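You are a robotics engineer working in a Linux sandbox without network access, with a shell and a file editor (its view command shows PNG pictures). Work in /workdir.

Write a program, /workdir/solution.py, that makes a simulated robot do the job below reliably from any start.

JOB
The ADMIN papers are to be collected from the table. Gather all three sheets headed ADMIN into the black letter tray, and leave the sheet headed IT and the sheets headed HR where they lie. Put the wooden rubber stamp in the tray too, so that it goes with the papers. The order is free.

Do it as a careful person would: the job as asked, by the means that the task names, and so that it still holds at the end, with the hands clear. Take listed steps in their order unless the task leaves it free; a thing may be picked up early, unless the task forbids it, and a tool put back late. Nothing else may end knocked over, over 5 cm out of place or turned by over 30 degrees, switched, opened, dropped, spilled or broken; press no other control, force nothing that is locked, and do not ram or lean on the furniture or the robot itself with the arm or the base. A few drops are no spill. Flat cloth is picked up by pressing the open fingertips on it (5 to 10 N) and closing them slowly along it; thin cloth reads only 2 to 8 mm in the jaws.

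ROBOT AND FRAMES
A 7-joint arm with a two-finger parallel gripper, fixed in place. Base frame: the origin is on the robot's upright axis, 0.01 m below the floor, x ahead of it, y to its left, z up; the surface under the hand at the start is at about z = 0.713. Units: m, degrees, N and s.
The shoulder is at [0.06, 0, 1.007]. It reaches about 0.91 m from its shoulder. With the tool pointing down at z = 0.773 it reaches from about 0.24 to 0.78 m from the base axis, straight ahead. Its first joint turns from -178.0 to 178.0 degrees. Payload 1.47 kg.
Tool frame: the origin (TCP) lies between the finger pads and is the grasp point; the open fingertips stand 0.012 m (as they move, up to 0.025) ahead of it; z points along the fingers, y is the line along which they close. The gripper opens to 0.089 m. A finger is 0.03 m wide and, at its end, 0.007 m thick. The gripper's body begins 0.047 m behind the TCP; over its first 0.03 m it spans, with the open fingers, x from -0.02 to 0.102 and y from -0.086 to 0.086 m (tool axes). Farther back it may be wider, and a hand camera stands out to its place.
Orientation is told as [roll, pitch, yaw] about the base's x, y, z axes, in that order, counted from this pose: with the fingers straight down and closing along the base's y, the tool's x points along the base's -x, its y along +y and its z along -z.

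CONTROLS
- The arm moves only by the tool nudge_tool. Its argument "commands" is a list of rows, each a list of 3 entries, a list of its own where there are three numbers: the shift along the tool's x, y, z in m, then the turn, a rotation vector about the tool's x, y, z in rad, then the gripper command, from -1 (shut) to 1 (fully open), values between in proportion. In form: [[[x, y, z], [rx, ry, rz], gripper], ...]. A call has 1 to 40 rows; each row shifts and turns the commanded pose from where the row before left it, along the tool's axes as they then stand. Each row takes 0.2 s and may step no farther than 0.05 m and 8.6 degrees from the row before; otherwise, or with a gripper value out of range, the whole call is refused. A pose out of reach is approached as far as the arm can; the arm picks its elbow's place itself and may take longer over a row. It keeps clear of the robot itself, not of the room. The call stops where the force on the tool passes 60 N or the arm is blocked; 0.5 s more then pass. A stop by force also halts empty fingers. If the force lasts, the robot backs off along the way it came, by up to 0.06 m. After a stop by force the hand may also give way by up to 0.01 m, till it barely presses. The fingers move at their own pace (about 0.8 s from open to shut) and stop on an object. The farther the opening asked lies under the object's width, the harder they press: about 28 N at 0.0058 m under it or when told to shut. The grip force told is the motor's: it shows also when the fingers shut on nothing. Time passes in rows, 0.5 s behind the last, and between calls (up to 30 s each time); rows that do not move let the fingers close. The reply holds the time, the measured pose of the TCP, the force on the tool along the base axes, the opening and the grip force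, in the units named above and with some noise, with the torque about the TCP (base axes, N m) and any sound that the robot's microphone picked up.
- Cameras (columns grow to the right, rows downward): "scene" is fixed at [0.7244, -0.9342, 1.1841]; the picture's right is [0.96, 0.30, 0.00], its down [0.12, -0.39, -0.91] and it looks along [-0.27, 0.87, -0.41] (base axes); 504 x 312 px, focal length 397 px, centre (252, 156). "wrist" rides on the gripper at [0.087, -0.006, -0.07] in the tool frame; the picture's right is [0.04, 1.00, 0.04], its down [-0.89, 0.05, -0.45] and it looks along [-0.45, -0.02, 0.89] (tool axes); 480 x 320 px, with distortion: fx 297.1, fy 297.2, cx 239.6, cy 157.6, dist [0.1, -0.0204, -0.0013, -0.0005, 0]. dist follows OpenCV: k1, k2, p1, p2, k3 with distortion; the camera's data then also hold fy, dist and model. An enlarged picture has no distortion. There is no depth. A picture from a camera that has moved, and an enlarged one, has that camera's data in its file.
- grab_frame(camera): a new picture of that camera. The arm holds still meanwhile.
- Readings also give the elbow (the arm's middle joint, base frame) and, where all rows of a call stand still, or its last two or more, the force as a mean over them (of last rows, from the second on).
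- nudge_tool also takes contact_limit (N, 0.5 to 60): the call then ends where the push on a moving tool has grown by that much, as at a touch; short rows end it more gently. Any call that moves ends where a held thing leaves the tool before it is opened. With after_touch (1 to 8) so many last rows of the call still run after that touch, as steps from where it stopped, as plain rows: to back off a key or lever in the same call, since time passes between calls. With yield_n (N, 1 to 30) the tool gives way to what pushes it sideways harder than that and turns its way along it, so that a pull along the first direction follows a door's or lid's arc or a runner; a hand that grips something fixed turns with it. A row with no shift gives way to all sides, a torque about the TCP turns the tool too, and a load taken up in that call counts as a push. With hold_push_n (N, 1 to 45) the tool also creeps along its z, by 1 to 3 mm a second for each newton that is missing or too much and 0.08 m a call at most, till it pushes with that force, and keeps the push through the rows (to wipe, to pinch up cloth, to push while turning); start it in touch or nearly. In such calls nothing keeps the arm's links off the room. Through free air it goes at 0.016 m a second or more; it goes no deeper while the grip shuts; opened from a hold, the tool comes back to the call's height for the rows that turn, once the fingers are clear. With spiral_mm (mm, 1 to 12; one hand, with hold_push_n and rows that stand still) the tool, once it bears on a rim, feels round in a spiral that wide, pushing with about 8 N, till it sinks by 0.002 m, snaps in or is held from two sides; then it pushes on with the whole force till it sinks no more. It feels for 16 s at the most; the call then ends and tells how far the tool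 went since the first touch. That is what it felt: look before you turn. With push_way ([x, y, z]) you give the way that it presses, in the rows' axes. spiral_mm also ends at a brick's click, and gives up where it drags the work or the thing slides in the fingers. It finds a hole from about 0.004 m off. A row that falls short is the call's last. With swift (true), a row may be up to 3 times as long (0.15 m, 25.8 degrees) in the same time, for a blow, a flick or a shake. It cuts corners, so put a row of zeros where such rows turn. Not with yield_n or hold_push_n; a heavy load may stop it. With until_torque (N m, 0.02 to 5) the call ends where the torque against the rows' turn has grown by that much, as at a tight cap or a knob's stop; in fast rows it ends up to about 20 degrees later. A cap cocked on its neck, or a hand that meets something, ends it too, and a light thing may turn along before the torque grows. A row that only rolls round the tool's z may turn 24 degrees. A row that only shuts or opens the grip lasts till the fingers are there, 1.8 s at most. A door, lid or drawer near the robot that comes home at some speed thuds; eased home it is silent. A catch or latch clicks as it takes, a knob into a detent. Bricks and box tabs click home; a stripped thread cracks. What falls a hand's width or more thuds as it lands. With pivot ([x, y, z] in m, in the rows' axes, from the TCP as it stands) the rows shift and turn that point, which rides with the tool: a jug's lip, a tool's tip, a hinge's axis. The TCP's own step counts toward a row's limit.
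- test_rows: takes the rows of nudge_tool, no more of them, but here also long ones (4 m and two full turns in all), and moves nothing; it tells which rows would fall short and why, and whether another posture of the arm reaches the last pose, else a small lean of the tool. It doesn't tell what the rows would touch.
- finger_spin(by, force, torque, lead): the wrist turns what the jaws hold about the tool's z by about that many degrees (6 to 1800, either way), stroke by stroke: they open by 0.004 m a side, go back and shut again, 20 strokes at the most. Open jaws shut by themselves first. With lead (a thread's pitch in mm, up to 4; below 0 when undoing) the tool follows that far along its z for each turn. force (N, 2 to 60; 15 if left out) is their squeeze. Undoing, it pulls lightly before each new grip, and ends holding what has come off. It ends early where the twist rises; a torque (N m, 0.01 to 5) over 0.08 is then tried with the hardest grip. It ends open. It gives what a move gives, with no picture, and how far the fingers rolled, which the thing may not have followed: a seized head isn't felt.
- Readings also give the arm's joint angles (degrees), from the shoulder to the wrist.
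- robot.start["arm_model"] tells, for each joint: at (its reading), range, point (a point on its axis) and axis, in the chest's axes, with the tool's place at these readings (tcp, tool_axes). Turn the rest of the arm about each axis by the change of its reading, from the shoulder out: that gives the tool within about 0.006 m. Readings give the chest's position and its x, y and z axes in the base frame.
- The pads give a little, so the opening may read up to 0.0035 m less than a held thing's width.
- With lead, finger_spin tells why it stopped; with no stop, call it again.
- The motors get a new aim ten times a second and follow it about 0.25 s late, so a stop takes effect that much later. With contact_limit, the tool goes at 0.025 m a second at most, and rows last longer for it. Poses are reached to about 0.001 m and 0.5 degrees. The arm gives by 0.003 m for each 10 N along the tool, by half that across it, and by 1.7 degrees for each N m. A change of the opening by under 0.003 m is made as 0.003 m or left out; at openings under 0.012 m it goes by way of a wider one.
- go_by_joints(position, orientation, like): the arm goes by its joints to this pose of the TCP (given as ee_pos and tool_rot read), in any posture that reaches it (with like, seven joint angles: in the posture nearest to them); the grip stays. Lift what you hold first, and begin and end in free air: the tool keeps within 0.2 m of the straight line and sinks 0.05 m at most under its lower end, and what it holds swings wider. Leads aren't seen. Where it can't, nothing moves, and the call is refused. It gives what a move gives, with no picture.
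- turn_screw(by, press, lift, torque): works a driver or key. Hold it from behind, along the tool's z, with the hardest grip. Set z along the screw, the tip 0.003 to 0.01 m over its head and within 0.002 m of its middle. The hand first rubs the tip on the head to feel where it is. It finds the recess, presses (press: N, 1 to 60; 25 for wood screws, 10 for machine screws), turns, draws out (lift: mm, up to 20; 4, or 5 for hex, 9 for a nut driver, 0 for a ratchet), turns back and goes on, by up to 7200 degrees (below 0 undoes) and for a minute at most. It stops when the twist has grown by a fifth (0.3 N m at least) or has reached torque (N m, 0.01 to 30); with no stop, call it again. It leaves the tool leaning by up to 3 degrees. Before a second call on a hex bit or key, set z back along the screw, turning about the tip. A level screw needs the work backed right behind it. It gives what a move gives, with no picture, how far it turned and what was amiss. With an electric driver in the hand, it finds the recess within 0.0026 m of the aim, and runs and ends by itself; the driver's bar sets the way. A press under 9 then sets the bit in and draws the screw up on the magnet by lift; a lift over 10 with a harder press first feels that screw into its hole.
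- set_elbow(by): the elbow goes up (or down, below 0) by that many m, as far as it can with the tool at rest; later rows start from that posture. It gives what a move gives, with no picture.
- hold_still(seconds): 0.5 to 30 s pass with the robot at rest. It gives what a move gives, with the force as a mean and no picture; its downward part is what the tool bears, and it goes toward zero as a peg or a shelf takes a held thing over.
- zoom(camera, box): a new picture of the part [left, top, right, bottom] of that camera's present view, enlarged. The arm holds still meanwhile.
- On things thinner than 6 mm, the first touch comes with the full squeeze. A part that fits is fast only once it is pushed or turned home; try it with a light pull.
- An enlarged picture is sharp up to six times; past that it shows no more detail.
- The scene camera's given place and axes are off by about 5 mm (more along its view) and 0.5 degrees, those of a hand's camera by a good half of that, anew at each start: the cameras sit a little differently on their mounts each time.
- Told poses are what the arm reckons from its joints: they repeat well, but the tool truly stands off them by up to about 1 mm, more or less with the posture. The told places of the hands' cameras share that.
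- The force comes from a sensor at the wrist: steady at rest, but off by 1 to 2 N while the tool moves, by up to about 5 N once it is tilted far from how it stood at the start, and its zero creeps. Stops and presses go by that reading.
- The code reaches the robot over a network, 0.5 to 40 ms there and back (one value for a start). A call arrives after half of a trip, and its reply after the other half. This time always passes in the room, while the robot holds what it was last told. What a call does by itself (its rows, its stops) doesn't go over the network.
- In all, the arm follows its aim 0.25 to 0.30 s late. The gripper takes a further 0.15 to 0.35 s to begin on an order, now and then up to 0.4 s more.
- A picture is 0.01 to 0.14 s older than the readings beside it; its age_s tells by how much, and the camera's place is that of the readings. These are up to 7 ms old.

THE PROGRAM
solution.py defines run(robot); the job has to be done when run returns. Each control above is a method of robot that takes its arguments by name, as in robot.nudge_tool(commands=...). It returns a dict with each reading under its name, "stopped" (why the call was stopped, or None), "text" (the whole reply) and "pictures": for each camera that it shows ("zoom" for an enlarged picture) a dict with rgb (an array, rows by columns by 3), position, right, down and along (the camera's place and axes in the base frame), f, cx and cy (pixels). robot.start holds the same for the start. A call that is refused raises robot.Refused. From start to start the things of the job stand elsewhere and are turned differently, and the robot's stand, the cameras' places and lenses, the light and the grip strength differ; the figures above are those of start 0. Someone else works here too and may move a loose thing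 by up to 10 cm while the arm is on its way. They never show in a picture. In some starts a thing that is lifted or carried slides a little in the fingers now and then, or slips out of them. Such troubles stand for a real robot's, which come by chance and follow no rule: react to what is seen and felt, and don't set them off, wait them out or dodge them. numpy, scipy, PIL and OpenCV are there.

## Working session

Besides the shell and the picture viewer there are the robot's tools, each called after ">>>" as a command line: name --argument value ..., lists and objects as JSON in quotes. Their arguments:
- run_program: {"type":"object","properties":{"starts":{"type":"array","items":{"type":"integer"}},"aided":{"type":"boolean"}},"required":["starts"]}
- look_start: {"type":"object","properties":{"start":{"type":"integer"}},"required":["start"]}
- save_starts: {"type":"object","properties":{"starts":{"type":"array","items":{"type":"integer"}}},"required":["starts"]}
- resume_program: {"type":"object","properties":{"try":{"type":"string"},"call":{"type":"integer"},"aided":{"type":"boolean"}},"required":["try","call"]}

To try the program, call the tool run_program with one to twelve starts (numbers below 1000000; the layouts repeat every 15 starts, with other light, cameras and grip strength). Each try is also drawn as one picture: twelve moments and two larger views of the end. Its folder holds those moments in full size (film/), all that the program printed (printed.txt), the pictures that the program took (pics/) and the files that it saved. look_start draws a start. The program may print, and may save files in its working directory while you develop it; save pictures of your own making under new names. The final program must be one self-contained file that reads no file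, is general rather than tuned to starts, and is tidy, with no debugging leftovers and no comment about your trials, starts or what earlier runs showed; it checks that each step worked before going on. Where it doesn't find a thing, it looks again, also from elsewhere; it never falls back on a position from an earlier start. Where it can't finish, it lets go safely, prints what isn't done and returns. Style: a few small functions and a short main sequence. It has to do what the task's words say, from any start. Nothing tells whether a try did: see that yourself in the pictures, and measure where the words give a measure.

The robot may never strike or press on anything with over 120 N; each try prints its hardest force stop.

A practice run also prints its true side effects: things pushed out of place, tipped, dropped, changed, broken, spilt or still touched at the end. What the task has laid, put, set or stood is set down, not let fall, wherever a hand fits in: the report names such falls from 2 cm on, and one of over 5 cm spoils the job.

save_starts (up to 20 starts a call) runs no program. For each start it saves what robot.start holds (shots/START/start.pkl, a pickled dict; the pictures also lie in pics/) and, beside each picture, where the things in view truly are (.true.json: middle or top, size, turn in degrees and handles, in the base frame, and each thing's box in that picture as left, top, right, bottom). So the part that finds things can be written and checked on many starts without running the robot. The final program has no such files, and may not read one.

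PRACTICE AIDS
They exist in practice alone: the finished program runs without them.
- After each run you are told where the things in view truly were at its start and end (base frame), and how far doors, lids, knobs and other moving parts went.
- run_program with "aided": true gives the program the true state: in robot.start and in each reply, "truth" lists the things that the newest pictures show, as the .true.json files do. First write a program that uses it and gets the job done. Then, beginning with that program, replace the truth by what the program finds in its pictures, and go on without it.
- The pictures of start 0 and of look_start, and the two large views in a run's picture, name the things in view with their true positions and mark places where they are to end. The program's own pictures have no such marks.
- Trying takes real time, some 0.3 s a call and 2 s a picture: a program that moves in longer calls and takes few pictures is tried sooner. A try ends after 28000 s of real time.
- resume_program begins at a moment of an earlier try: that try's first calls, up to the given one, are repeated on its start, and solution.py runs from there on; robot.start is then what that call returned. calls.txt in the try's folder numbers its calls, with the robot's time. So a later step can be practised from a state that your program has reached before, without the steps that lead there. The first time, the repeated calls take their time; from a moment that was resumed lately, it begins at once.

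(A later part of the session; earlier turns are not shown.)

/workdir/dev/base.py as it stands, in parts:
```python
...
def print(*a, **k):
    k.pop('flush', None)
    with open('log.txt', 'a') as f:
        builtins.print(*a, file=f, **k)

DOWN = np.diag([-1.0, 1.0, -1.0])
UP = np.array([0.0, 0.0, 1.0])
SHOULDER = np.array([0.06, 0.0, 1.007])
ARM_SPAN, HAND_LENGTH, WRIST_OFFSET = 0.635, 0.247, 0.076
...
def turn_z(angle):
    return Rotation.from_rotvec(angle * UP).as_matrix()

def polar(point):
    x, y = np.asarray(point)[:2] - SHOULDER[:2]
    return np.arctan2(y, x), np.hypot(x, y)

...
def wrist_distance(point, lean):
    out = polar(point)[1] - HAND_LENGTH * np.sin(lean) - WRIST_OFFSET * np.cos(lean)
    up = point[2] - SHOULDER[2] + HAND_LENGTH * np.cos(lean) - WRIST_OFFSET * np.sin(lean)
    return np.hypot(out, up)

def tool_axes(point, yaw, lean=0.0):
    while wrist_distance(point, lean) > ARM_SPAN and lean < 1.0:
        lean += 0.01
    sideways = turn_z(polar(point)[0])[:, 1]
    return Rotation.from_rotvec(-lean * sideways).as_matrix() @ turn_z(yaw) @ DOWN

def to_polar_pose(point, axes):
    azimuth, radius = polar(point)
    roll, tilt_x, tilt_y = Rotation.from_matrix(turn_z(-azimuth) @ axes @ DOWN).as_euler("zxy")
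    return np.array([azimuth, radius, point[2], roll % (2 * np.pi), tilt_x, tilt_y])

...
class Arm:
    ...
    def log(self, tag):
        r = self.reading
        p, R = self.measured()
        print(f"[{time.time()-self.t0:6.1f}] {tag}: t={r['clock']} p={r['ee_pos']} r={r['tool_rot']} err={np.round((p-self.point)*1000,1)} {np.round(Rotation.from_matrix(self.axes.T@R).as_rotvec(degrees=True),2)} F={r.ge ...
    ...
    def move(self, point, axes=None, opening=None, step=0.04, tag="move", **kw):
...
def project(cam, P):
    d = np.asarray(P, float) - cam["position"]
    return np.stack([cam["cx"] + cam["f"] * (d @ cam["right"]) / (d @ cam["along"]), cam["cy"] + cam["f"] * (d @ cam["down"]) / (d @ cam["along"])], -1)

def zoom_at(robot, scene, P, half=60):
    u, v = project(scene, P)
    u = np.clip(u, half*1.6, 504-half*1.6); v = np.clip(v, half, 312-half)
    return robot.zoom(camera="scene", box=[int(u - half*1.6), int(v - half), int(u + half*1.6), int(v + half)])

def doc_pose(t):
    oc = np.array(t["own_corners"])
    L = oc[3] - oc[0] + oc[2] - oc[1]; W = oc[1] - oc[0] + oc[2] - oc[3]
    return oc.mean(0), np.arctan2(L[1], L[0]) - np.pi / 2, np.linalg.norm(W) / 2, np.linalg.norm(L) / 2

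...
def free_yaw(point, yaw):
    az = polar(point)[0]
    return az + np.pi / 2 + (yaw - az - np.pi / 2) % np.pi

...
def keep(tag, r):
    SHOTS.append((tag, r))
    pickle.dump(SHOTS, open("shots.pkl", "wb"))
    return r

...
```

View /workdir/v/a.png

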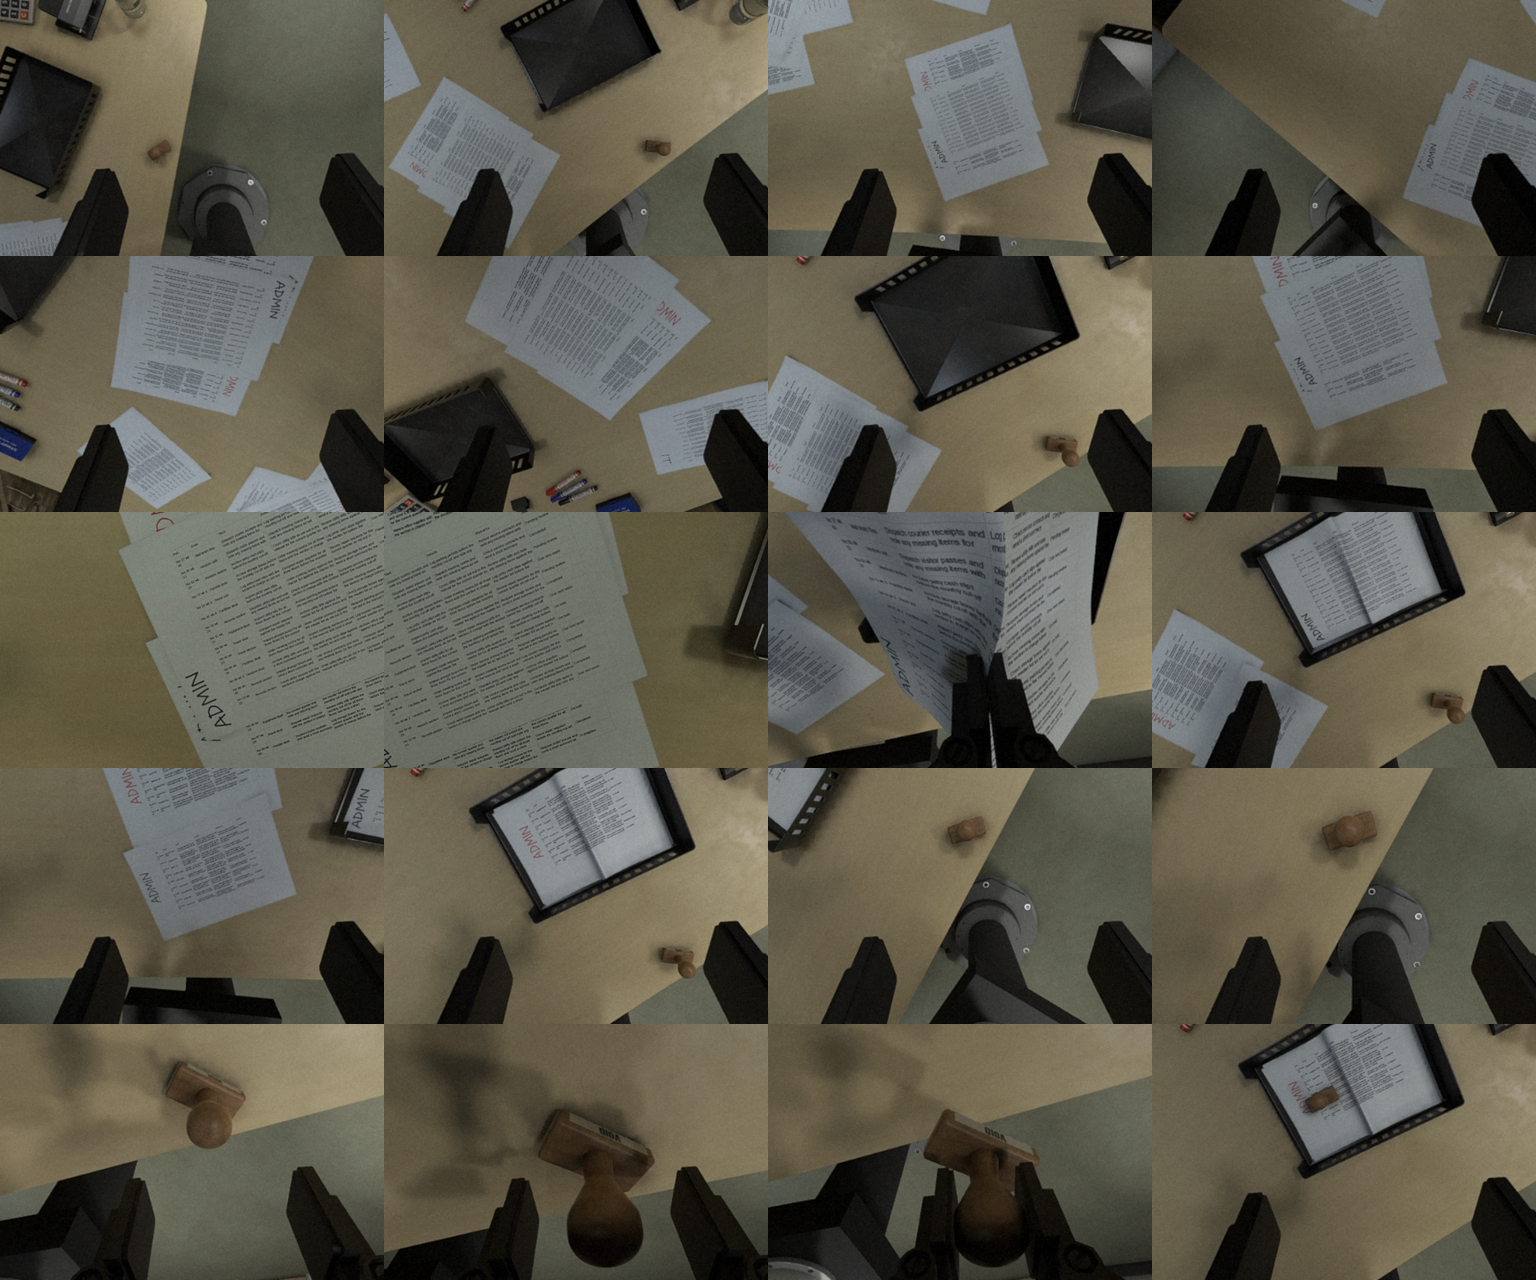

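```bash
cd /workdir; cat > dev/e5.py <<'EOF'

def leaned(az, roll, lean):
    return turn_z(az) @ Rotation.from_rotvec([0, -lean, 0]).as_matrix() @ turn_z(roll) @ DOWN

def swing(arm, point, axes, tag):
    pose = to_polar_pose(point, axes)
    like = [np.degrees(pose[0]), 10, 0, 80, 0, 70, 180 - np.degrees(pose[3])]
    rpy = Rotation.from_matrix(axes @ DOWN).as_euler("xyz", degrees=True)
    try:
        arm.reading = arm.robot.go_by_joints(position=point.tolist(), orientation=rpy.tolist(), like=like)
        arm.point, arm.axes = point, axes
        arm.log("swing " + tag)
    except arm.robot.Refused as e:
        print("REFUSED", tag, e)
        arm.move(point, axes, tag=tag)

def view(arm, mount, target, distance, tag, roll=np.pi, lean=None):
    lens, gaze = mount
    lean = np.arctan2(-gaze[0], gaze[2]) if lean is None else lean
    while True:
        axes = leaned(polar(target)[0], roll, lean)
        point = target - axes @ (lens + distance * gaze)
        if wrist_distance(point, lean) < ARM_SPAN - 0.01 or lean > 1.3:
            break
        lean += 0.02
    swing(arm, point, axes, tag)
    return keep(tag, arm.robot.grab_frame(camera="wrist"))

def run(robot):
    arm = Arm(robot)
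    w = robot.start["pictures"]["wrist"]
    mount = arm.axes.T @ (w["position"] - arm.point), arm.axes.T @ (w["along"] - 0.07 * w["down"])
    keep("start", robot.start)
    tray = [t for t in robot.start["truth"] if t["name"] == "tray"][0]
    docs = [t for t in robot.start["truth"] if t["name"] == "document"]
    stamp = [t for t in robot.start["truth"] if t["name"] == "rubber stamp"][0]
    table = stamp["foot_top_z"][0]
    guess = arm.point[2] - 0.33
    arm.move(arm.point + 0.1 * UP)
    for az in np.radians([60, 25, -10, -45, -80]):
        view(arm, mount, np.append((SHOULDER + turn_z(az) @ [0.57, 0, 0])[:2], guess), 0.68, "survey", lean=np.arctan2(-mount[1][0], mount[1][2]) + 0.15)
    pile = np.array(docs[1]["centre"])
    for roll in (np.pi / 3, 5 * np.pi / 3):
        view(arm, mount, pile, 0.5, "calib", roll, 0.0)
    r = view(arm, mount, pile, 0.55, "pile")
    d = docs[1]; oc = np.array(d["own_corners"])
    u, v = project(r["pictures"]["wrist"], oc.mean(0))
    keep("zoom", robot.zoom(camera="wrist", box=[int(u) - 135, int(v) - 90, int(u) + 135, int(v) + 90]))
    view(arm, mount, np.array(tray["top"]), 0.57, "tray")
    keep("scene", robot.grab_frame(camera="scene"))
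    keep("scenezoom", zoom_at(robot, robot.start["pictures"]["scene"], np.array(tray["top"]) + 0.03 * UP, 85))
    s = np.append(stamp["centre"][:2], table)
    view(arm, mount, s, 0.5, "stamp")
    view(arm, mount, s, 0.4, "stamp")
    t = np.array(tray["top"]) + 0.25 * UP
    arm.move(arm.point + 0.05 * UP)
    swing(arm, t, tool_axes(t, free_yaw(t, np.radians(tray["yaw"]))), "over")
    keep("sceneover", robot.grab_frame(camera="scene"))
    arm.move(arm.point + 0.05 * UP - 0.05 * turn_z(polar(t)[0])[:, 0])
    far = pile + turn_z(doc_pose(d)[1]) @ [0.42, 0.1, 0]
    view(arm, mount, far, 0.6, "far")
EOF
cat dev/base.py dev/e5.py > solution.py
```

```text
(no output)
```

>>> run_program --starts '[15,16,18,19,20,21,23,24,25,26,27,28]' --aided true

```text
start 15: the program ran to its end; ended at 37 s after 33 calls; force stops 0; side effects: none; picture: runs/008_start15/film.png
truly, at the start (base frame, m): document middle [0.459, 0.059, 0.713], its own corners [[0.419, -0.106, 0.713], [0.602, -0.033, 0.713], [0.498, 0.225, 0.715], [0.316, 0.152, 0.714]], 100% lying open; tray top [0.516, -0.28, 0.716], turned 90.0 degrees; document middle [0.544, 0.078, 0.714], its own corners [[0.505, -0.087, 0.714], [0.687, -0.013, 0.713], [0.582, 0.244, 0.714], [0.4, 0.17, 0.714]], 100% lying open; document middle [0.627, 0.098, 0.713], its own corners [[0.577, -0.065, 0.713], [0.763, -0.004, 0.718], [0.677, 0.26, 0.715], [0.49, 0.199, 0.713]], 100% lying open; rubber stamp middle [0.317, -0.114, 0.749], turned 107.0 degrees
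truly, at the end (base frame, m): document middle [0.459, 0.059, 0.713], its own corners [[0.419, -0.106, 0.713], [0.602, -0.033, 0.713], [0.498, 0.225, 0.715], [0.316, 0.152, 0.714]], 100% lying open; tray top [0.516, -0.28, 0.716], turned 90.0 degrees; document middle [0.544, 0.078, 0.714], its own corners [[0.505, -0.087, 0.714], [0.687, -0.013, 0.713], [0.582, 0.244, 0.714], [0.4, 0.17, 0.714]], 100% lying open; document middle [0.627, 0.098, 0.713], its own corners [[0.577, -0.065, 0.713], [0.763, -0.004, 0.718], [0.677, 0.26, 0.715], [0.49, 0.199, 0.713]], 100% lying open; rubber stamp middle [0.317, -0.114, 0.749], turned 107.0 degrees
truly, parts that move: punch lever turns from 0 (shut) to 30 (open) degrees: -0 at the start, -0 to -0 on the way, -0 at the end; black clip jaw turns from 0 (shut) to 30 (open) degrees: -0 at the start, -0 to -0 on the way, -0 at the end

start 16: the program ran to its end; ended at 40 s after 32 calls; force stops 0; side effects: none; picture: runs/008_start16/film.png
truly, at the start (base frame, m): document middle [0.447, -0.022, 0.772], its own corners [[0.401, -0.203, 0.772], [0.602, -0.125, 0.772], [0.492, 0.159, 0.775], [0.291, 0.081, 0.773]], 100% lying open; tray top [0.56, -0.484, 0.776], turned -173.0 degrees; document middle [0.54, -0.002, 0.773], its own corners [[0.495, -0.183, 0.773], [0.696, -0.105, 0.772], [0.585, 0.179, 0.773], [0.384, 0.101, 0.773]], 100% lying open; document middle [0.631, 0.018, 0.772], its own corners [[0.574, -0.16, 0.772], [0.78, -0.094, 0.778], [0.688, 0.196, 0.775], [0.483, 0.131, 0.772]], 100% lying open; rubber stamp middle [0.352, -0.31, 0.812], turned 94.0 degrees
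truly, at the end (base frame, m): document middle [0.447, -0.022, 0.772], its own corners [[0.401, -0.203, 0.772], [0.602, -0.125, 0.772], [0.492, 0.159, 0.775], [0.291, 0.081, 0.773]], 100% lying open; tray top [0.56, -0.484, 0.776], turned -173.0 degrees; document middle [0.54, -0.002, 0.773], its own corners [[0.495, -0.183, 0.773], [0.696, -0.105, 0.772], [0.585, 0.179, 0.773], [0.384, 0.101, 0.773]], 100% lying open; document middle [0.631, 0.018, 0.772], its own corners [[0.574, -0.16, 0.772], [0.78, -0.094, 0.778], [0.688, 0.196, 0.775], [0.483, 0.131, 0.772]], 100% lying open; rubber stamp middle [0.352, -0.31, 0.812], turned 94.0 degrees
truly, parts that move: punch lever turns from 0 (shut) to 30 (open) degrees: -0 at the start, -0 to -0 on the way, -0 at the end; one key slides from 0 (shut) to 2 (open) mm: -0 at the start, -0 to -0 on the way, -0 at the end; zero key slides from 0 (shut) to 2 (open) mm: -0 at the start, -0 to -0 on the way, -0 at the end; four key slides from 0 (shut) to 2 (open) mm: -0 at the start, -0 to -0 on the way, -0 at the end; two key slides from 0 (shut) to 2 (open) mm: -0 at the start, -0 to -0 on the way, -0 at the end; black clip jaw turns from 0 (shut) to 30 (open) degrees: -0 at the start, -0 to -0 on the way, -0 at the end; seven key slides from 0 (shut) to 2 (open) mm: -0 at the start, -0 to -0 on the way, -0 at the end; equals key slides from 0 (shut) to 2 (open) mm: -0 at the start, -0 to -0 on the way, -0 at the end

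start 18: the program ran to its end; ended at 36 s after 32 calls; force stops 0; side effects: none; picture: runs/008_start18/film.png
truly, at the start (base frame, m): document middle [0.436, 0.039, 0.704], its own corners [[0.409, -0.128, 0.704], [0.584, -0.042, 0.704], [0.463, 0.206, 0.706], [0.288, 0.121, 0.704]], 100% lying open; tray top [0.674, -0.284, 0.707], turned -175.0 degrees; document middle [0.519, 0.064, 0.705], its own corners [[0.492, -0.103, 0.705], [0.667, -0.016, 0.704], [0.545, 0.231, 0.704], [0.37, 0.144, 0.705]], 100% lying open; document middle [0.6, 0.089, 0.704], its own corners [[0.562, -0.075, 0.703], [0.742, -0.001, 0.709], [0.638, 0.254, 0.706], [0.457, 0.18, 0.704]], 100% lying open; rubber stamp middle [0.416, -0.34, 0.74], turned -128.0 degrees
truly, at the end (base frame, m): document middle [0.436, 0.039, 0.704], its own corners [[0.409, -0.128, 0.704], [0.584, -0.042, 0.704], [0.463, 0.206, 0.706], [0.288, 0.121, 0.704]], 100% lying open; tray top [0.674, -0.284, 0.707], turned -175.0 degrees; document middle [0.519, 0.064, 0.705], its own corners [[0.492, -0.103, 0.705], [0.667, -0.016, 0.704], [0.545, 0.231, 0.704], [0.37, 0.144, 0.705]], 100% lying open; document middle [0.6, 0.089, 0.704], its own corners [[0.562, -0.075, 0.703], [0.742, -0.001, 0.709], [0.638, 0.254, 0.706], [0.457, 0.18, 0.704]], 100% lying open; rubber stamp middle [0.416, -0.34, 0.74], turned -128.0 degrees
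truly, parts that move: punch lever turns from 0 (shut) to 30 (open) degrees: -0 at the start, -0 to -0 on the way, -0 at the end; black clip jaw turns from 0 (shut) to 30 (open) degrees: -0 at the start, -0 to -0 on the way, -0 at the end; silver clip jaw turns from 0 (shut) to 30 (open) degrees: -0 at the start, -0 to -0 on the way, -0 at the end

start 19: the program ran to its end; ended at 43 s after 33 calls; force stops 0; side effects: none; picture: runs/008_start19/film.png
truly, at the start (base frame, m): document middle [0.479, 0.008, 0.779], its own corners [[0.45, -0.181, 0.778], [0.647, -0.082, 0.779], [0.507, 0.196, 0.781], [0.31, 0.098, 0.779]], 100% lying open; tray top [0.721, -0.322, 0.782], turned -85.0 degrees; document middle [0.572, 0.037, 0.779], its own corners [[0.544, -0.152, 0.78], [0.741, -0.052, 0.779], [0.6, 0.226, 0.779], [0.403, 0.126, 0.779]], 100% lying open; document middle [0.663, 0.067, 0.779], its own corners [[0.623, -0.12, 0.778], [0.825, -0.033, 0.784], [0.704, 0.253, 0.781], [0.501, 0.167, 0.779]], 100% lying open; rubber stamp middle [0.471, -0.414, 0.819], turned 141.0 degrees; lid middle [0.325, -0.403, 1.005], turned -2.0 degrees; water bottle middle [0.325, -0.403, 0.893], turned -2.0 degrees
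truly, at the end (base frame, m): document middle [0.479, 0.008, 0.779], its own corners [[0.45, -0.181, 0.778], [0.647, -0.082, 0.779], [0.507, 0.196, 0.781], [0.31, 0.098, 0.779]], 100% lying open; tray top [0.721, -0.322, 0.782], turned -85.0 degrees; document middle [0.572, 0.037, 0.779], its own corners [[0.544, -0.152, 0.78], [0.741, -0.052, 0.779], [0.6, 0.226, 0.779], [0.403, 0.126, 0.779]], 100% lying open; document middle [0.663, 0.067, 0.779], its own corners [[0.623, -0.12, 0.778], [0.825, -0.033, 0.784], [0.704, 0.253, 0.781], [0.501, 0.167, 0.779]], 100% lying open; rubber stamp middle [0.471, -0.414, 0.819], turned 141.0 degrees
truly, parts that move: black clip jaw turns from 0 (shut) to 30 (open) degrees: -0 at the start, -0 to -0 on the way, -0 at the end; silver clip jaw turns from 0 (shut) to 30 (open) degrees: -0 at the start, -0 to -0 on the way, -0 at the end; clear key slides from 0 (shut) to 2 (open) mm: -0 at the start, -0 to -0 on the way, -0 at the end; punch lever turns from 0 (shut) to 30 (open) degrees: -0 at the start, -0 to -0 on the way, -0 at the end

start 20: the program ran to its end; ended at 38 s after 33 calls; force stops 0; side effects: none; picture: runs/008_start20/film.png
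truly, at the start (base frame, m): document middle [0.476, 0.013, 0.71], its own corners [[0.439, -0.154, 0.71], [0.621, -0.079, 0.71], [0.514, 0.179, 0.712], [0.332, 0.104, 0.711]], 100% lying open; tray top [0.608, -0.42, 0.714], turned 85.0 degrees; document middle [0.561, 0.033, 0.711], its own corners [[0.524, -0.134, 0.711], [0.706, -0.057, 0.71], [0.598, 0.2, 0.711], [0.416, 0.123, 0.711]], 100% lying open; document middle [0.645, 0.053, 0.71], its own corners [[0.596, -0.111, 0.71], [0.783, -0.047, 0.715], [0.693, 0.217, 0.713], [0.506, 0.154, 0.71]], 100% lying open; rubber stamp middle [0.389, -0.236, 0.746], turned 115.0 degrees; letter tray middle [0.608, -0.42, 0.742], turned 85.0 degrees
truly, at the end (base frame, m): document middle [0.476, 0.013, 0.71], its own corners [[0.439, -0.154, 0.71], [0.621, -0.079, 0.71], [0.514, 0.179, 0.712], [0.332, 0.104, 0.711]], 100% lying open; tray top [0.608, -0.42, 0.714], turned 85.0 degrees; document middle [0.561, 0.033, 0.711], its own corners [[0.524, -0.134, 0.711], [0.706, -0.057, 0.71], [0.598, 0.2, 0.711], [0.416, 0.123, 0.711]], 100% lying open; document middle [0.645, 0.053, 0.71], its own corners [[0.596, -0.111, 0.71], [0.783, -0.047, 0.715], [0.693, 0.217, 0.713], [0.506, 0.154, 0.71]], 100% lying open; rubber stamp middle [0.389, -0.236, 0.746], turned 115.0 degrees
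truly, parts that move: punch lever turns from 0 (shut) to 30 (open) degrees: -0 at the start, -0 to -0 on the way, -0 at the end; clear key slides from 0 (shut) to 2 (open) mm: -0 at the start, -0 to -0 on the way, -0 at the end; one key slides from 0 (shut) to 2 (open) mm: -0 at the start, -0 to -0 on the way, -0 at the end; silver clip jaw turns from 0 (shut) to 30 (open) degrees: -0 at the start, -0 to -0 on the way, -0 at the end; plus key slides from 0 (shut) to 2 (open) mm: -0 at the start, -0 to -0 on the way, -0 at the end; black clip jaw turns from 0 (shut) to 30 (open) degrees: -0 at the start, -0 to -0 on the way, -0 at the end; minus key slides from 0 (shut) to 2 (open) mm: -0 at the start, -0 to -0 on the way, -0 at the end

start 21: the program ran to its end; ended at 36 s after 34 calls; force stops 0; side effects: none; picture: runs/008_start21/film.png
truly, at the start (base frame, m): document middle [0.504, 0.129, 0.772], its own corners [[0.47, -0.056, 0.771], [0.667, 0.035, 0.772], [0.539, 0.314, 0.774], [0.341, 0.223, 0.772]], 100% lying open; tray top [0.711, -0.268, 0.775], turned -5.0 degrees; document middle [0.597, 0.155, 0.772], its own corners [[0.564, -0.03, 0.773], [0.76, 0.062, 0.772], [0.631, 0.34, 0.772], [0.434, 0.248, 0.772]], 100% lying open; document middle [0.688, 0.181, 0.772], its own corners [[0.642, -0.001, 0.771], [0.844, 0.077, 0.777], [0.734, 0.364, 0.774], [0.531, 0.286, 0.771]], 100% lying open; rubber stamp middle [0.328, -0.255, 0.811], turned -6.0 degrees; lid middle [0.338, -0.415, 0.993], turned -26.0 degrees; water bottle middle [0.338, -0.415, 0.884], turned -26.0 degrees
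truly, at the end (base frame, m): document middle [0.504, 0.129, 0.772], its own corners [[0.47, -0.056, 0.771], [0.667, 0.035, 0.772], [0.539, 0.314, 0.774], [0.341, 0.223, 0.772]], 100% lying open; tray top [0.711, -0.268, 0.775], turned -5.0 degrees; document middle [0.597, 0.155, 0.772], its own corners [[0.564, -0.03, 0.773], [0.76, 0.062, 0.772], [0.631, 0.34, 0.772], [0.434, 0.248, 0.772]], 100% lying open; document middle [0.688, 0.181, 0.772], its own corners [[0.642, -0.001, 0.771], [0.844, 0.077, 0.777], [0.734, 0.364, 0.774], [0.531, 0.286, 0.771]], 100% lying open; rubber stamp middle [0.328, -0.255, 0.811], turned -6.0 degrees
truly, parts that move: clear key slides from 0 (shut) to 2 (open) mm: -0 at the start, -0 to -0 on the way, -0 at the end; seven key slides from 0 (shut) to 2 (open) mm: -0 at the start, -0 to -0 on the way, -0 at the end; punch lever turns from 0 (shut) to 30 (open) degrees: -0 at the start, -0 to -0 on the way, -0 at the end; black clip jaw turns from 0 (shut) to 30 (open) degrees: -0 at the start, -0 to -0 on the way, -0 at the end; zero key slides from 0 (shut) to 2 (open) mm: -0 at the start, -0 to -0 on the way, -0 at the end; five key slides from 0 (shut) to 2 (open) mm: -0 at the start, -0 to -0 on the way, -0 at the end; eight key slides from 0 (shut) to 2 (open) mm: -0 at the start, -0 to -0 on the way, -0 at the end

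start 23: the program ran to its end; ended at 38 s after 32 calls; force stops 0; side effects: none; picture: runs/008_start23/film.png
truly, at the start (base frame, m): document middle [0.463, 0.016, 0.73], its own corners [[0.433, -0.158, 0.73], [0.617, -0.07, 0.731], [0.492, 0.19, 0.732], [0.308, 0.102, 0.731]], 100% lying open; tray top [0.692, -0.299, 0.734], turned -173.0 degrees; document middle [0.549, 0.042, 0.731], its own corners [[0.52, -0.133, 0.732], [0.703, -0.044, 0.731], [0.578, 0.216, 0.731], [0.395, 0.127, 0.731]], 100% lying open; document middle [0.634, 0.067, 0.73], its own corners [[0.593, -0.104, 0.73], [0.782, -0.028, 0.736], [0.674, 0.239, 0.733], [0.485, 0.163, 0.73]], 100% lying open; rubber stamp middle [0.408, -0.289, 0.768], turned -131.0 degrees; lid middle [0.317, -0.462, 0.934], turned -144.0 degrees
truly, at the end (base frame, m): document middle [0.463, 0.016, 0.73], its own corners [[0.433, -0.158, 0.73], [0.617, -0.07, 0.731], [0.492, 0.19, 0.732], [0.308, 0.102, 0.731]], 100% lying open; tray top [0.692, -0.299, 0.734], turned -173.0 degrees; document middle [0.549, 0.042, 0.731], its own corners [[0.52, -0.133, 0.732], [0.703, -0.044, 0.731], [0.578, 0.216, 0.731], [0.395, 0.127, 0.731]], 100% lying open; document middle [0.634, 0.067, 0.73], its own corners [[0.593, -0.104, 0.73], [0.782, -0.028, 0.736], [0.674, 0.239, 0.733], [0.485, 0.163, 0.73]], 100% lying open; rubber stamp middle [0.408, -0.289, 0.768], turned -131.0 degrees
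truly, parts that move: black clip jaw turns from 0 (shut) to 30 (open) degrees: -0 at the start, -0 to -0 on the way, -0 at the end; clear key slides from 0 (shut) to 2 (open) mm: -0 at the start, -0 to -0 on the way, -0 at the end; silver clip jaw turns from 0 (shut) to 30 (open) degrees: -0 at the start, -0 to -0 on the way, -0 at the end

start 24: the program ran to its end; ended at 38 s after 32 calls; force stops 0; side effects: none; picture: runs/008_start24/film.png
truly, at the start (base frame, m): document middle [0.334, 0.375, 0.774], its own corners [[0.427, 0.213, 0.774], [0.518, 0.409, 0.775], [0.241, 0.537, 0.777], [0.151, 0.341, 0.775]], 100% lying open; tray top [0.681, 0.112, 0.778], turned 53.0 degrees; document middle [0.387, 0.454, 0.775], its own corners [[0.481, 0.293, 0.776], [0.571, 0.489, 0.775], [0.294, 0.616, 0.775], [0.204, 0.42, 0.775]], 100% lying open; document middle [0.439, 0.532, 0.774], its own corners [[0.522, 0.365, 0.774], [0.624, 0.554, 0.78], [0.356, 0.7, 0.777], [0.254, 0.51, 0.774]], 100% lying open; rubber stamp middle [0.507, -0.104, 0.814], turned 139.0 degrees
truly, at the end (base frame, m): document middle [0.334, 0.375, 0.774], its own corners [[0.427, 0.213, 0.774], [0.518, 0.409, 0.775], [0.241, 0.537, 0.777], [0.151, 0.341, 0.775]], 100% lying open; tray top [0.681, 0.112, 0.778], turned 53.0 degrees; document middle [0.387, 0.454, 0.775], its own corners [[0.481, 0.293, 0.776], [0.571, 0.489, 0.775], [0.294, 0.616, 0.775], [0.204, 0.42, 0.775]], 100% lying open; document middle [0.439, 0.532, 0.774], its own corners [[0.522, 0.365, 0.774], [0.624, 0.554, 0.78], [0.356, 0.7, 0.777], [0.254, 0.51, 0.774]], 100% lying open; rubber stamp middle [0.507, -0.104, 0.814], turned 139.0 degrees
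truly, parts that move: punch lever turns from 0 (shut) to 30 (open) degrees: -0 at the start, -0 to -0 on the way, -0 at the end; punch pins slides from 0 (shut) to 8 (open) mm: -0 at the start, -0 to -0 on the way, -0 at the end; clear key slides from 0 (shut) to 2 (open) mm: -0 at the start, -0 to -0 on the way, -0 at the end; one key slides from 0 (shut) to 2 (open) mm: -0 at the start, -0 to -0 on the way, -0 at the end; four key slides from 0 (shut) to 2 (open) mm: -0 at the start, -0 to -0 on the way, -0 at the end; seven key slides from 0 (shut) to 2 (open) mm: -0 at the start, -0 to -0 on the way, -0 at the end; zero key slides from 0 (shut) to 2 (open) mm: -0 at the start, -0 to -0 on the way, -0 at the end

start 25: the program ran to its end; ended at 36 s after 32 calls; force stops 0; side effects: none; picture: runs/008_start25/film.png
truly, at the start (base frame, m): document middle [0.367, -0.297, 0.813], its own corners [[0.208, -0.411, 0.813], [0.422, -0.485, 0.813], [0.526, -0.183, 0.815], [0.312, -0.109, 0.813]], 100% lying open; tray top [0.205, -0.737, 0.817], turned 131.0 degrees; document middle [0.456, -0.344, 0.814], its own corners [[0.297, -0.459, 0.814], [0.511, -0.531, 0.813], [0.614, -0.229, 0.813], [0.4, -0.156, 0.813]], 100% lying open; document middle [0.542, -0.389, 0.813], its own corners [[0.377, -0.493, 0.813], [0.585, -0.58, 0.819], [0.708, -0.286, 0.816], [0.5, -0.198, 0.813]], 100% lying open; rubber stamp middle [0.08, -0.508, 0.854], turned 69.0 degrees
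truly, at the end (base frame, m): document middle [0.367, -0.297, 0.813], its own corners [[0.208, -0.411, 0.813], [0.422, -0.485, 0.813], [0.526, -0.183, 0.815], [0.312, -0.109, 0.813]], 100% lying open; tray top [0.205, -0.737, 0.817], turned 131.0 degrees; document middle [0.456, -0.344, 0.814], its own corners [[0.297, -0.459, 0.814], [0.511, -0.531, 0.813], [0.614, -0.229, 0.813], [0.4, -0.156, 0.813]], 100% lying open; document middle [0.542, -0.389, 0.813], its own corners [[0.377, -0.493, 0.813], [0.585, -0.58, 0.819], [0.708, -0.286, 0.816], [0.5, -0.198, 0.813]], 100% lying open; rubber stamp middle [0.08, -0.508, 0.854], turned 69.0 degrees
truly, parts that move: black clip jaw turns from 0 (shut) to 30 (open) degrees: -0 at the start, -0 to -0 on the way, -0 at the end; punch lever turns from 0 (shut) to 30 (open) degrees: -0 at the start, -0 to -0 on the way, -0 at the end; one key slides from 0 (shut) to 2 (open) mm: -0 at the start, -0 to -0 on the way, -0 at the end; four key slides from 0 (shut) to 2 (open) mm: -0 at the start, -0 to -0 on the way, -0 at the end; zero key slides from 0 (shut) to 2 (open) mm: -0 at the start, -0 to -0 on the way, -0 at the end; two key slides from 0 (shut) to 2 (open) mm: -0 at the start, -0 to -0 on the way, -0 at the end; seven key slides from 0 (shut) to 2 (open) mm: -0 at the start, -0 to -0 on the way, -0 at the end

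start 26: the program ran to its end; ended at 38 s after 32 calls; force stops 0; side effects: none; picture: runs/008_start26/film.png
truly, at the start (base frame, m): document middle [0.509, -0.014, 0.687], its own corners [[0.45, -0.172, 0.687], [0.639, -0.122, 0.687], [0.567, 0.144, 0.689], [0.379, 0.093, 0.688]], 100% lying open; tray top [0.529, -0.362, 0.69], turned 150.0 degrees; document middle [0.594, -0.005, 0.688], its own corners [[0.537, -0.164, 0.688], [0.725, -0.112, 0.687], [0.652, 0.153, 0.687], [0.464, 0.102, 0.688]], 100% lying open; document middle [0.679, 0.004, 0.687], its own corners [[0.61, -0.15, 0.687], [0.801, -0.111, 0.692], [0.747, 0.158, 0.69], [0.556, 0.12, 0.687]], 100% lying open; rubber stamp middle [0.326, -0.372, 0.723], turned -68.0 degrees; letter tray middle [0.529, -0.362, 0.715], turned 150.0 degrees
truly, at the end (base frame, m): document middle [0.509, -0.014, 0.687], its own corners [[0.45, -0.172, 0.687], [0.639, -0.122, 0.687], [0.567, 0.144, 0.689], [0.379, 0.093, 0.688]], 100% lying open; tray top [0.529, -0.362, 0.69], turned 150.0 degrees; document middle [0.594, -0.005, 0.688], its own corners [[0.537, -0.164, 0.688], [0.725, -0.112, 0.687], [0.652, 0.153, 0.687], [0.464, 0.102, 0.688]], 100% lying open; document middle [0.679, 0.004, 0.687], its own corners [[0.61, -0.15, 0.687], [0.801, -0.111, 0.692], [0.747, 0.158, 0.69], [0.556, 0.12, 0.687]], 100% lying open; rubber stamp middle [0.326, -0.372, 0.723], turned -68.0 degrees
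truly, parts that move: punch pins slides from 0 (shut) to 8 (open) mm: -0 at the start, -0 to -0 on the way, -0 at the end; punch lever turns from 0 (shut) to 30 (open) degrees: -0 at the start, -0 to -0 on the way, -0 at the end; zero key slides from 0 (shut) to 2 (open) mm: -0 at the start, -0 to -0 on the way, -0 at the end; equals key slides from 0 (shut) to 2 (open) mm: -0 at the start, -0 to -0 on the way, -0 at the end; plus key slides from 0 (shut) to 2 (open) mm: -0 at the start, -0 to -0 on the way, -0 at the end; minus key slides from 0 (shut) to 2 (open) mm: -0 at the start, -0 to -0 on the way, -0 at the end

start 27: the program ran to its end; ended at 36 s after 32 calls; force stops 0; side effects: none; picture: runs/008_start27/film.png
truly, at the start (base frame, m): document middle [0.482, 0.072, 0.717], its own corners [[0.452, -0.1, 0.716], [0.635, -0.014, 0.717], [0.513, 0.244, 0.719], [0.33, 0.158, 0.717]], 100% lying open; tray top [0.657, -0.34, 0.72], turned -77.0 degrees; document middle [0.568, 0.097, 0.717], its own corners [[0.539, -0.076, 0.718], [0.721, 0.011, 0.717], [0.598, 0.269, 0.717], [0.415, 0.182, 0.717]], 100% lying open; document middle [0.652, 0.122, 0.717], its own corners [[0.611, -0.048, 0.716], [0.798, 0.026, 0.722], [0.694, 0.291, 0.719], [0.506, 0.217, 0.716]], 100% lying open; rubber stamp middle [0.506, -0.131, 0.754], turned 175.0 degrees
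truly, at the end (base frame, m): document middle [0.482, 0.072, 0.717], its own corners [[0.452, -0.1, 0.716], [0.635, -0.014, 0.717], [0.513, 0.244, 0.719], [0.33, 0.158, 0.717]], 100% lying open; tray top [0.657, -0.34, 0.72], turned -77.0 degrees; document middle [0.568, 0.097, 0.717], its own corners [[0.539, -0.076, 0.718], [0.721, 0.011, 0.717], [0.598, 0.269, 0.717], [0.415, 0.182, 0.717]], 100% lying open; document middle [0.652, 0.122, 0.717], its own corners [[0.611, -0.048, 0.716], [0.798, 0.026, 0.722], [0.694, 0.291, 0.719], [0.506, 0.217, 0.716]], 100% lying open; rubber stamp middle [0.506, -0.131, 0.754], turned 175.0 degrees
truly, parts that move: punch lever turns from 0 (shut) to 30 (open) degrees: -0 at the start, -0 to -0 on the way, -0 at the end; clear key slides from 0 (shut) to 2 (open) mm: -0 at the start, -0 to -0 on the way, -0 at the end; one key slides from 0 (shut) to 2 (open) mm: -0 at the start, -0 to -0 on the way, -0 at the end; four key slides from 0 (shut) to 2 (open) mm: -0 at the start, -0 to -0 on the way, -0 at the end; punch pins slides from 0 (shut) to 8 (open) mm: -0 at the start, -0 to -0 on the way, -0 at the end; zero key slides from 0 (shut) to 2 (open) mm: -0 at the start, -0 to -0 on the way, -0 at the end; silver clip jaw turns from 0 (shut) to 30 (open) degrees: -0 at the start, -0 to -0 on the way, -0 at the end; seven key slides from 0 (shut) to 2 (open) mm: -0 at the start, -0 to -0 on the way, -0 at the end

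start 28: the program ran to its end; ended at 37 s after 32 calls; force stops 0; side effects: none; picture: runs/008_start28/film.png
truly, at the start (base frame, m): document middle [0.428, 0.073, 0.801], its own corners [[0.388, -0.117, 0.801], [0.594, -0.028, 0.802], [0.468, 0.264, 0.804], [0.262, 0.174, 0.802]], 100% lying open; tray top [0.571, -0.339, 0.805], turned -150.0 degrees; document middle [0.525, 0.098, 0.802], its own corners [[0.485, -0.093, 0.803], [0.691, -0.003, 0.802], [0.564, 0.288, 0.802], [0.358, 0.199, 0.802]], 100% lying open; document middle [0.619, 0.123, 0.801], its own corners [[0.567, -0.065, 0.801], [0.778, 0.011, 0.807], [0.671, 0.31, 0.804], [0.46, 0.235, 0.801]], 100% lying open; rubber stamp middle [0.319, -0.501, 0.842], turned 77.0 degrees; letter tray middle [0.571, -0.339, 0.838], turned -150.0 degrees
truly, at the end (base frame, m): document middle [0.428, 0.073, 0.801], its own corners [[0.388, -0.117, 0.801], [0.594, -0.028, 0.802], [0.468, 0.264, 0.804], [0.262, 0.174, 0.802]], 100% lying open; tray top [0.571, -0.339, 0.805], turned -150.0 degrees; document middle [0.525, 0.098, 0.802], its own corners [[0.485, -0.093, 0.803], [0.691, -0.003, 0.802], [0.564, 0.288, 0.802], [0.358, 0.199, 0.802]], 100% lying open; document middle [0.619, 0.123, 0.801], its own corners [[0.567, -0.065, 0.801], [0.778, 0.011, 0.807], [0.671, 0.31, 0.804], [0.46, 0.235, 0.801]], 100% lying open; rubber stamp middle [0.319, -0.501, 0.842], turned 77.0 degrees
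truly, parts that move: punch lever turns from 0 (shut) to 30 (open) degrees: -0 at the start, -0 to -0 on the way, -0 at the end; clear key slides from 0 (shut) to 2 (open) mm: -0 at the start, -0 to -0 on the way, -0 at the end; one key slides from 0 (shut) to 2 (open) mm: -0 at the start, -0 to -0 on the way, -0 at the end; four key slides from 0 (shut) to 2 (open) mm: -0 at the start, -0 to -0 on the way, -0 at the end
```

```bash
cd /workdir; grep -h REFUSED runs/008*/log.txt | cut -c1-250; grep -B1 -A1 REFUSED runs/008_start21/log.txt | sed -E 's/ err.*J=/ J=/' | cut -c9-130;  sed -E 's/ F=.*J=/ J=/' runs/008_start25/log.txt | cut -c9-170; python3 - <<'EOF'
import pickle,numpy as np,glob
from PIL import Image
ds=sorted(glob.glob('runs/008_*'))
M=Image.new('RGB',(256*6,171*6))
for k,d in enumerate(ds):
    S=pickle.load(open(d+'/shots.pkl','rb'))
    D=dict(S)
    for j,t in enumerate(('pile','tray','stamp')):
        p=list(D[t]['pictures'].values())[0]
        M.paste(Image.fromarray(p['rgb']).resize((256,171),Image.LANCZOS),(((k%2)*3+j)*256,(k//2)*171))
M.save('v/a.png')
EOF
```

```text
REFUSED stamp it found no way there; nothing moved
REFUSED stamp it found no way there; nothing moved
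REFUSED stamp it found no way there; nothing moved
REFUSED stamp it found no way there; nothing moved
 swing tray: t=24.4 p=[0.6306, -0.2681, 1.2422] r=[-0.1, 26.7, 157.8] J=[-24, 18, -2, 58, 3, 77, -4] stop= 
stamp it found no way there; nothing moved
 stamp: t=27.7 p=[0.2694, -0.2355, 1.1707] r=[0.1, 24.8, 136.7] J=[-21, -52, -15, 130, -16, 76, 11] stop= 
stamp it found no way there; nothing moved
 stamp: t=28.8 p=[0.2724, -0.2324, 1.0704] r=[0.1, 24.5, 136.6] J=[-19, -58, -20, 149, -23, 64, 16] stop= 
 move: t=1.3 p=[0.2187, -0.3206, 1.2873] r=[-0.1, 0.0, 0.0] err=[-0.  -0.3 -0.7] [ 0.1 -0.  -0. ] J=[-63, -7, -1, 69, 0, 118, 116] stop= 
 swing survey: t=4.6 p=[0.2588, 0.3985, 1.4234] r=[0.1, 39.6, -119.9] err=[-0.8 -0.1  0.3] [-0.04  0.08 -0.08] J=[62, -11, 3, 66, -2, 86, 4] stop= 
 swing survey: t=6.8 p=[0.4519, 0.2129, 1.4231] r=[0.1, 39.4, -155.0] err=[-0.2  0.8  0. ] [-0.1  -0.12 -0.  ] J=[33, -11, -2, 66, -4, 86, 5] stop= 
 swing survey: t=9.0 p=[0.5031, -0.0497, 1.4232] r=[0.0, 39.5, 170.1] err=[0.2 1.5 0.1] [ 0.06 -0.02 -0.08] J=[-5, -11, 0, 66, -3, 86, 4] stop= 
 swing survey: t=11.2 p=[0.394, -0.295, 1.4225] r=[0.0, 39.7, 135.2] err=[ 0.6  0.9 -0.6] [ 0.13  0.18 -0.15] J=[-38, -12, -1, 67, -4, 85, 4] stop= 
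 swing survey: t=12.8 p=[0.1634, -0.4333, 1.4229] r=[0.2, 39.5, 100.3] err=[ 0.   0.4 -0.2] [-0.01 -0.02 -0.23] J=[-73, -11, -1, 66, -4, 86, 4] stop= 
 swing calib: t=16.2 p=[0.3013, -0.4184, 1.1749] r=[0.0, 0.2, 18.8] err=[-0.   0.1  0.1] [-0.    0.2   0.22] J=[-66, 6, 6, 76, -1, 99, 102] stop= 
 swing calib: t=20.9 p=[0.4688, -0.1729, 1.1748] r=[-0.1, -0.1, -101.1] err=[-0.  -0.1  0. ] [ 0.1  -0.1   0.12] J=[-24, -3, 2, 86, 0, 97, -102] stop= 
 swing pile: t=23.7 p=[0.44, -0.3016, 1.2612] r=[-0.2, 31.0, 138.8] err=[-0.8  0.3 -0. ] [0.09 0.07 0.19] J=[-37, -16, 0, 97, -2, 68, 4] stop= 
 swing tray: t=25.5 p=[0.2092, -0.6489, 1.2777] r=[-0.3, 36.7, 100.9] err=[-1.4 -0.2 -0.3] [0.16 0.04 0.18] J=[-75, 20, -2, 55, 0, 69, 2] stop= 
 swing stamp: t=27.5 p=[0.0983, -0.4677, 1.2096] r=[0.2, 31.0, 92.3] err=[-0.2  0.4  0.5] [-0.18  0.07 -0.04] J=[-82, -22, -2, 111, -4, 60, 5] stop= 
 swing stamp: t=29.1 p=[0.0947, -0.4685, 1.1083] r=[0.1, 31.1, 92.4] err=[-0.2 -0.2 -0.6] [-0.03  0.17 -0.12] J=[-39, -32, -38, 128, -32, 50, 26] stop= 
 move: t=30.1 p=[0.0952, -0.468, 1.1588] r=[0.0, 30.9, 92.4] err=[ 0.3  0.3 -0.1] [ 0.07 -0.03 -0.12] J=[-38, -31, -35, 120, -29, 58, 23] stop= 
 swing over: t=32.5 p=[0.2049, -0.7372, 1.0667] r=[12.5, 20.7, 133.0] err=[-0.1 -0.2 -0.3] [-0.07 -0.07  0.27] J=[-78, 43, -2, 47, 1, 66, -30] stop= 
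 move: t=34.2 p=[0.1953, -0.6885, 1.1164] r=[12.6, 20.8, 133.1] err=[-0.  -0.6 -0.6] [-0.13  0.05  0.2 ] J=[-78, 29, -2, 62, 1, 65, -30] stop= 
 swing far: t=36.0 p=[0.729, -0.2847, 1.2772] r=[0.3, 48.3, 155.3] err=[ 0.3  0.8 -0.3] [-0.09  0.18 -0.19] J=[-22, 24, -1, 57, -2, 51, 3] stop= 
```

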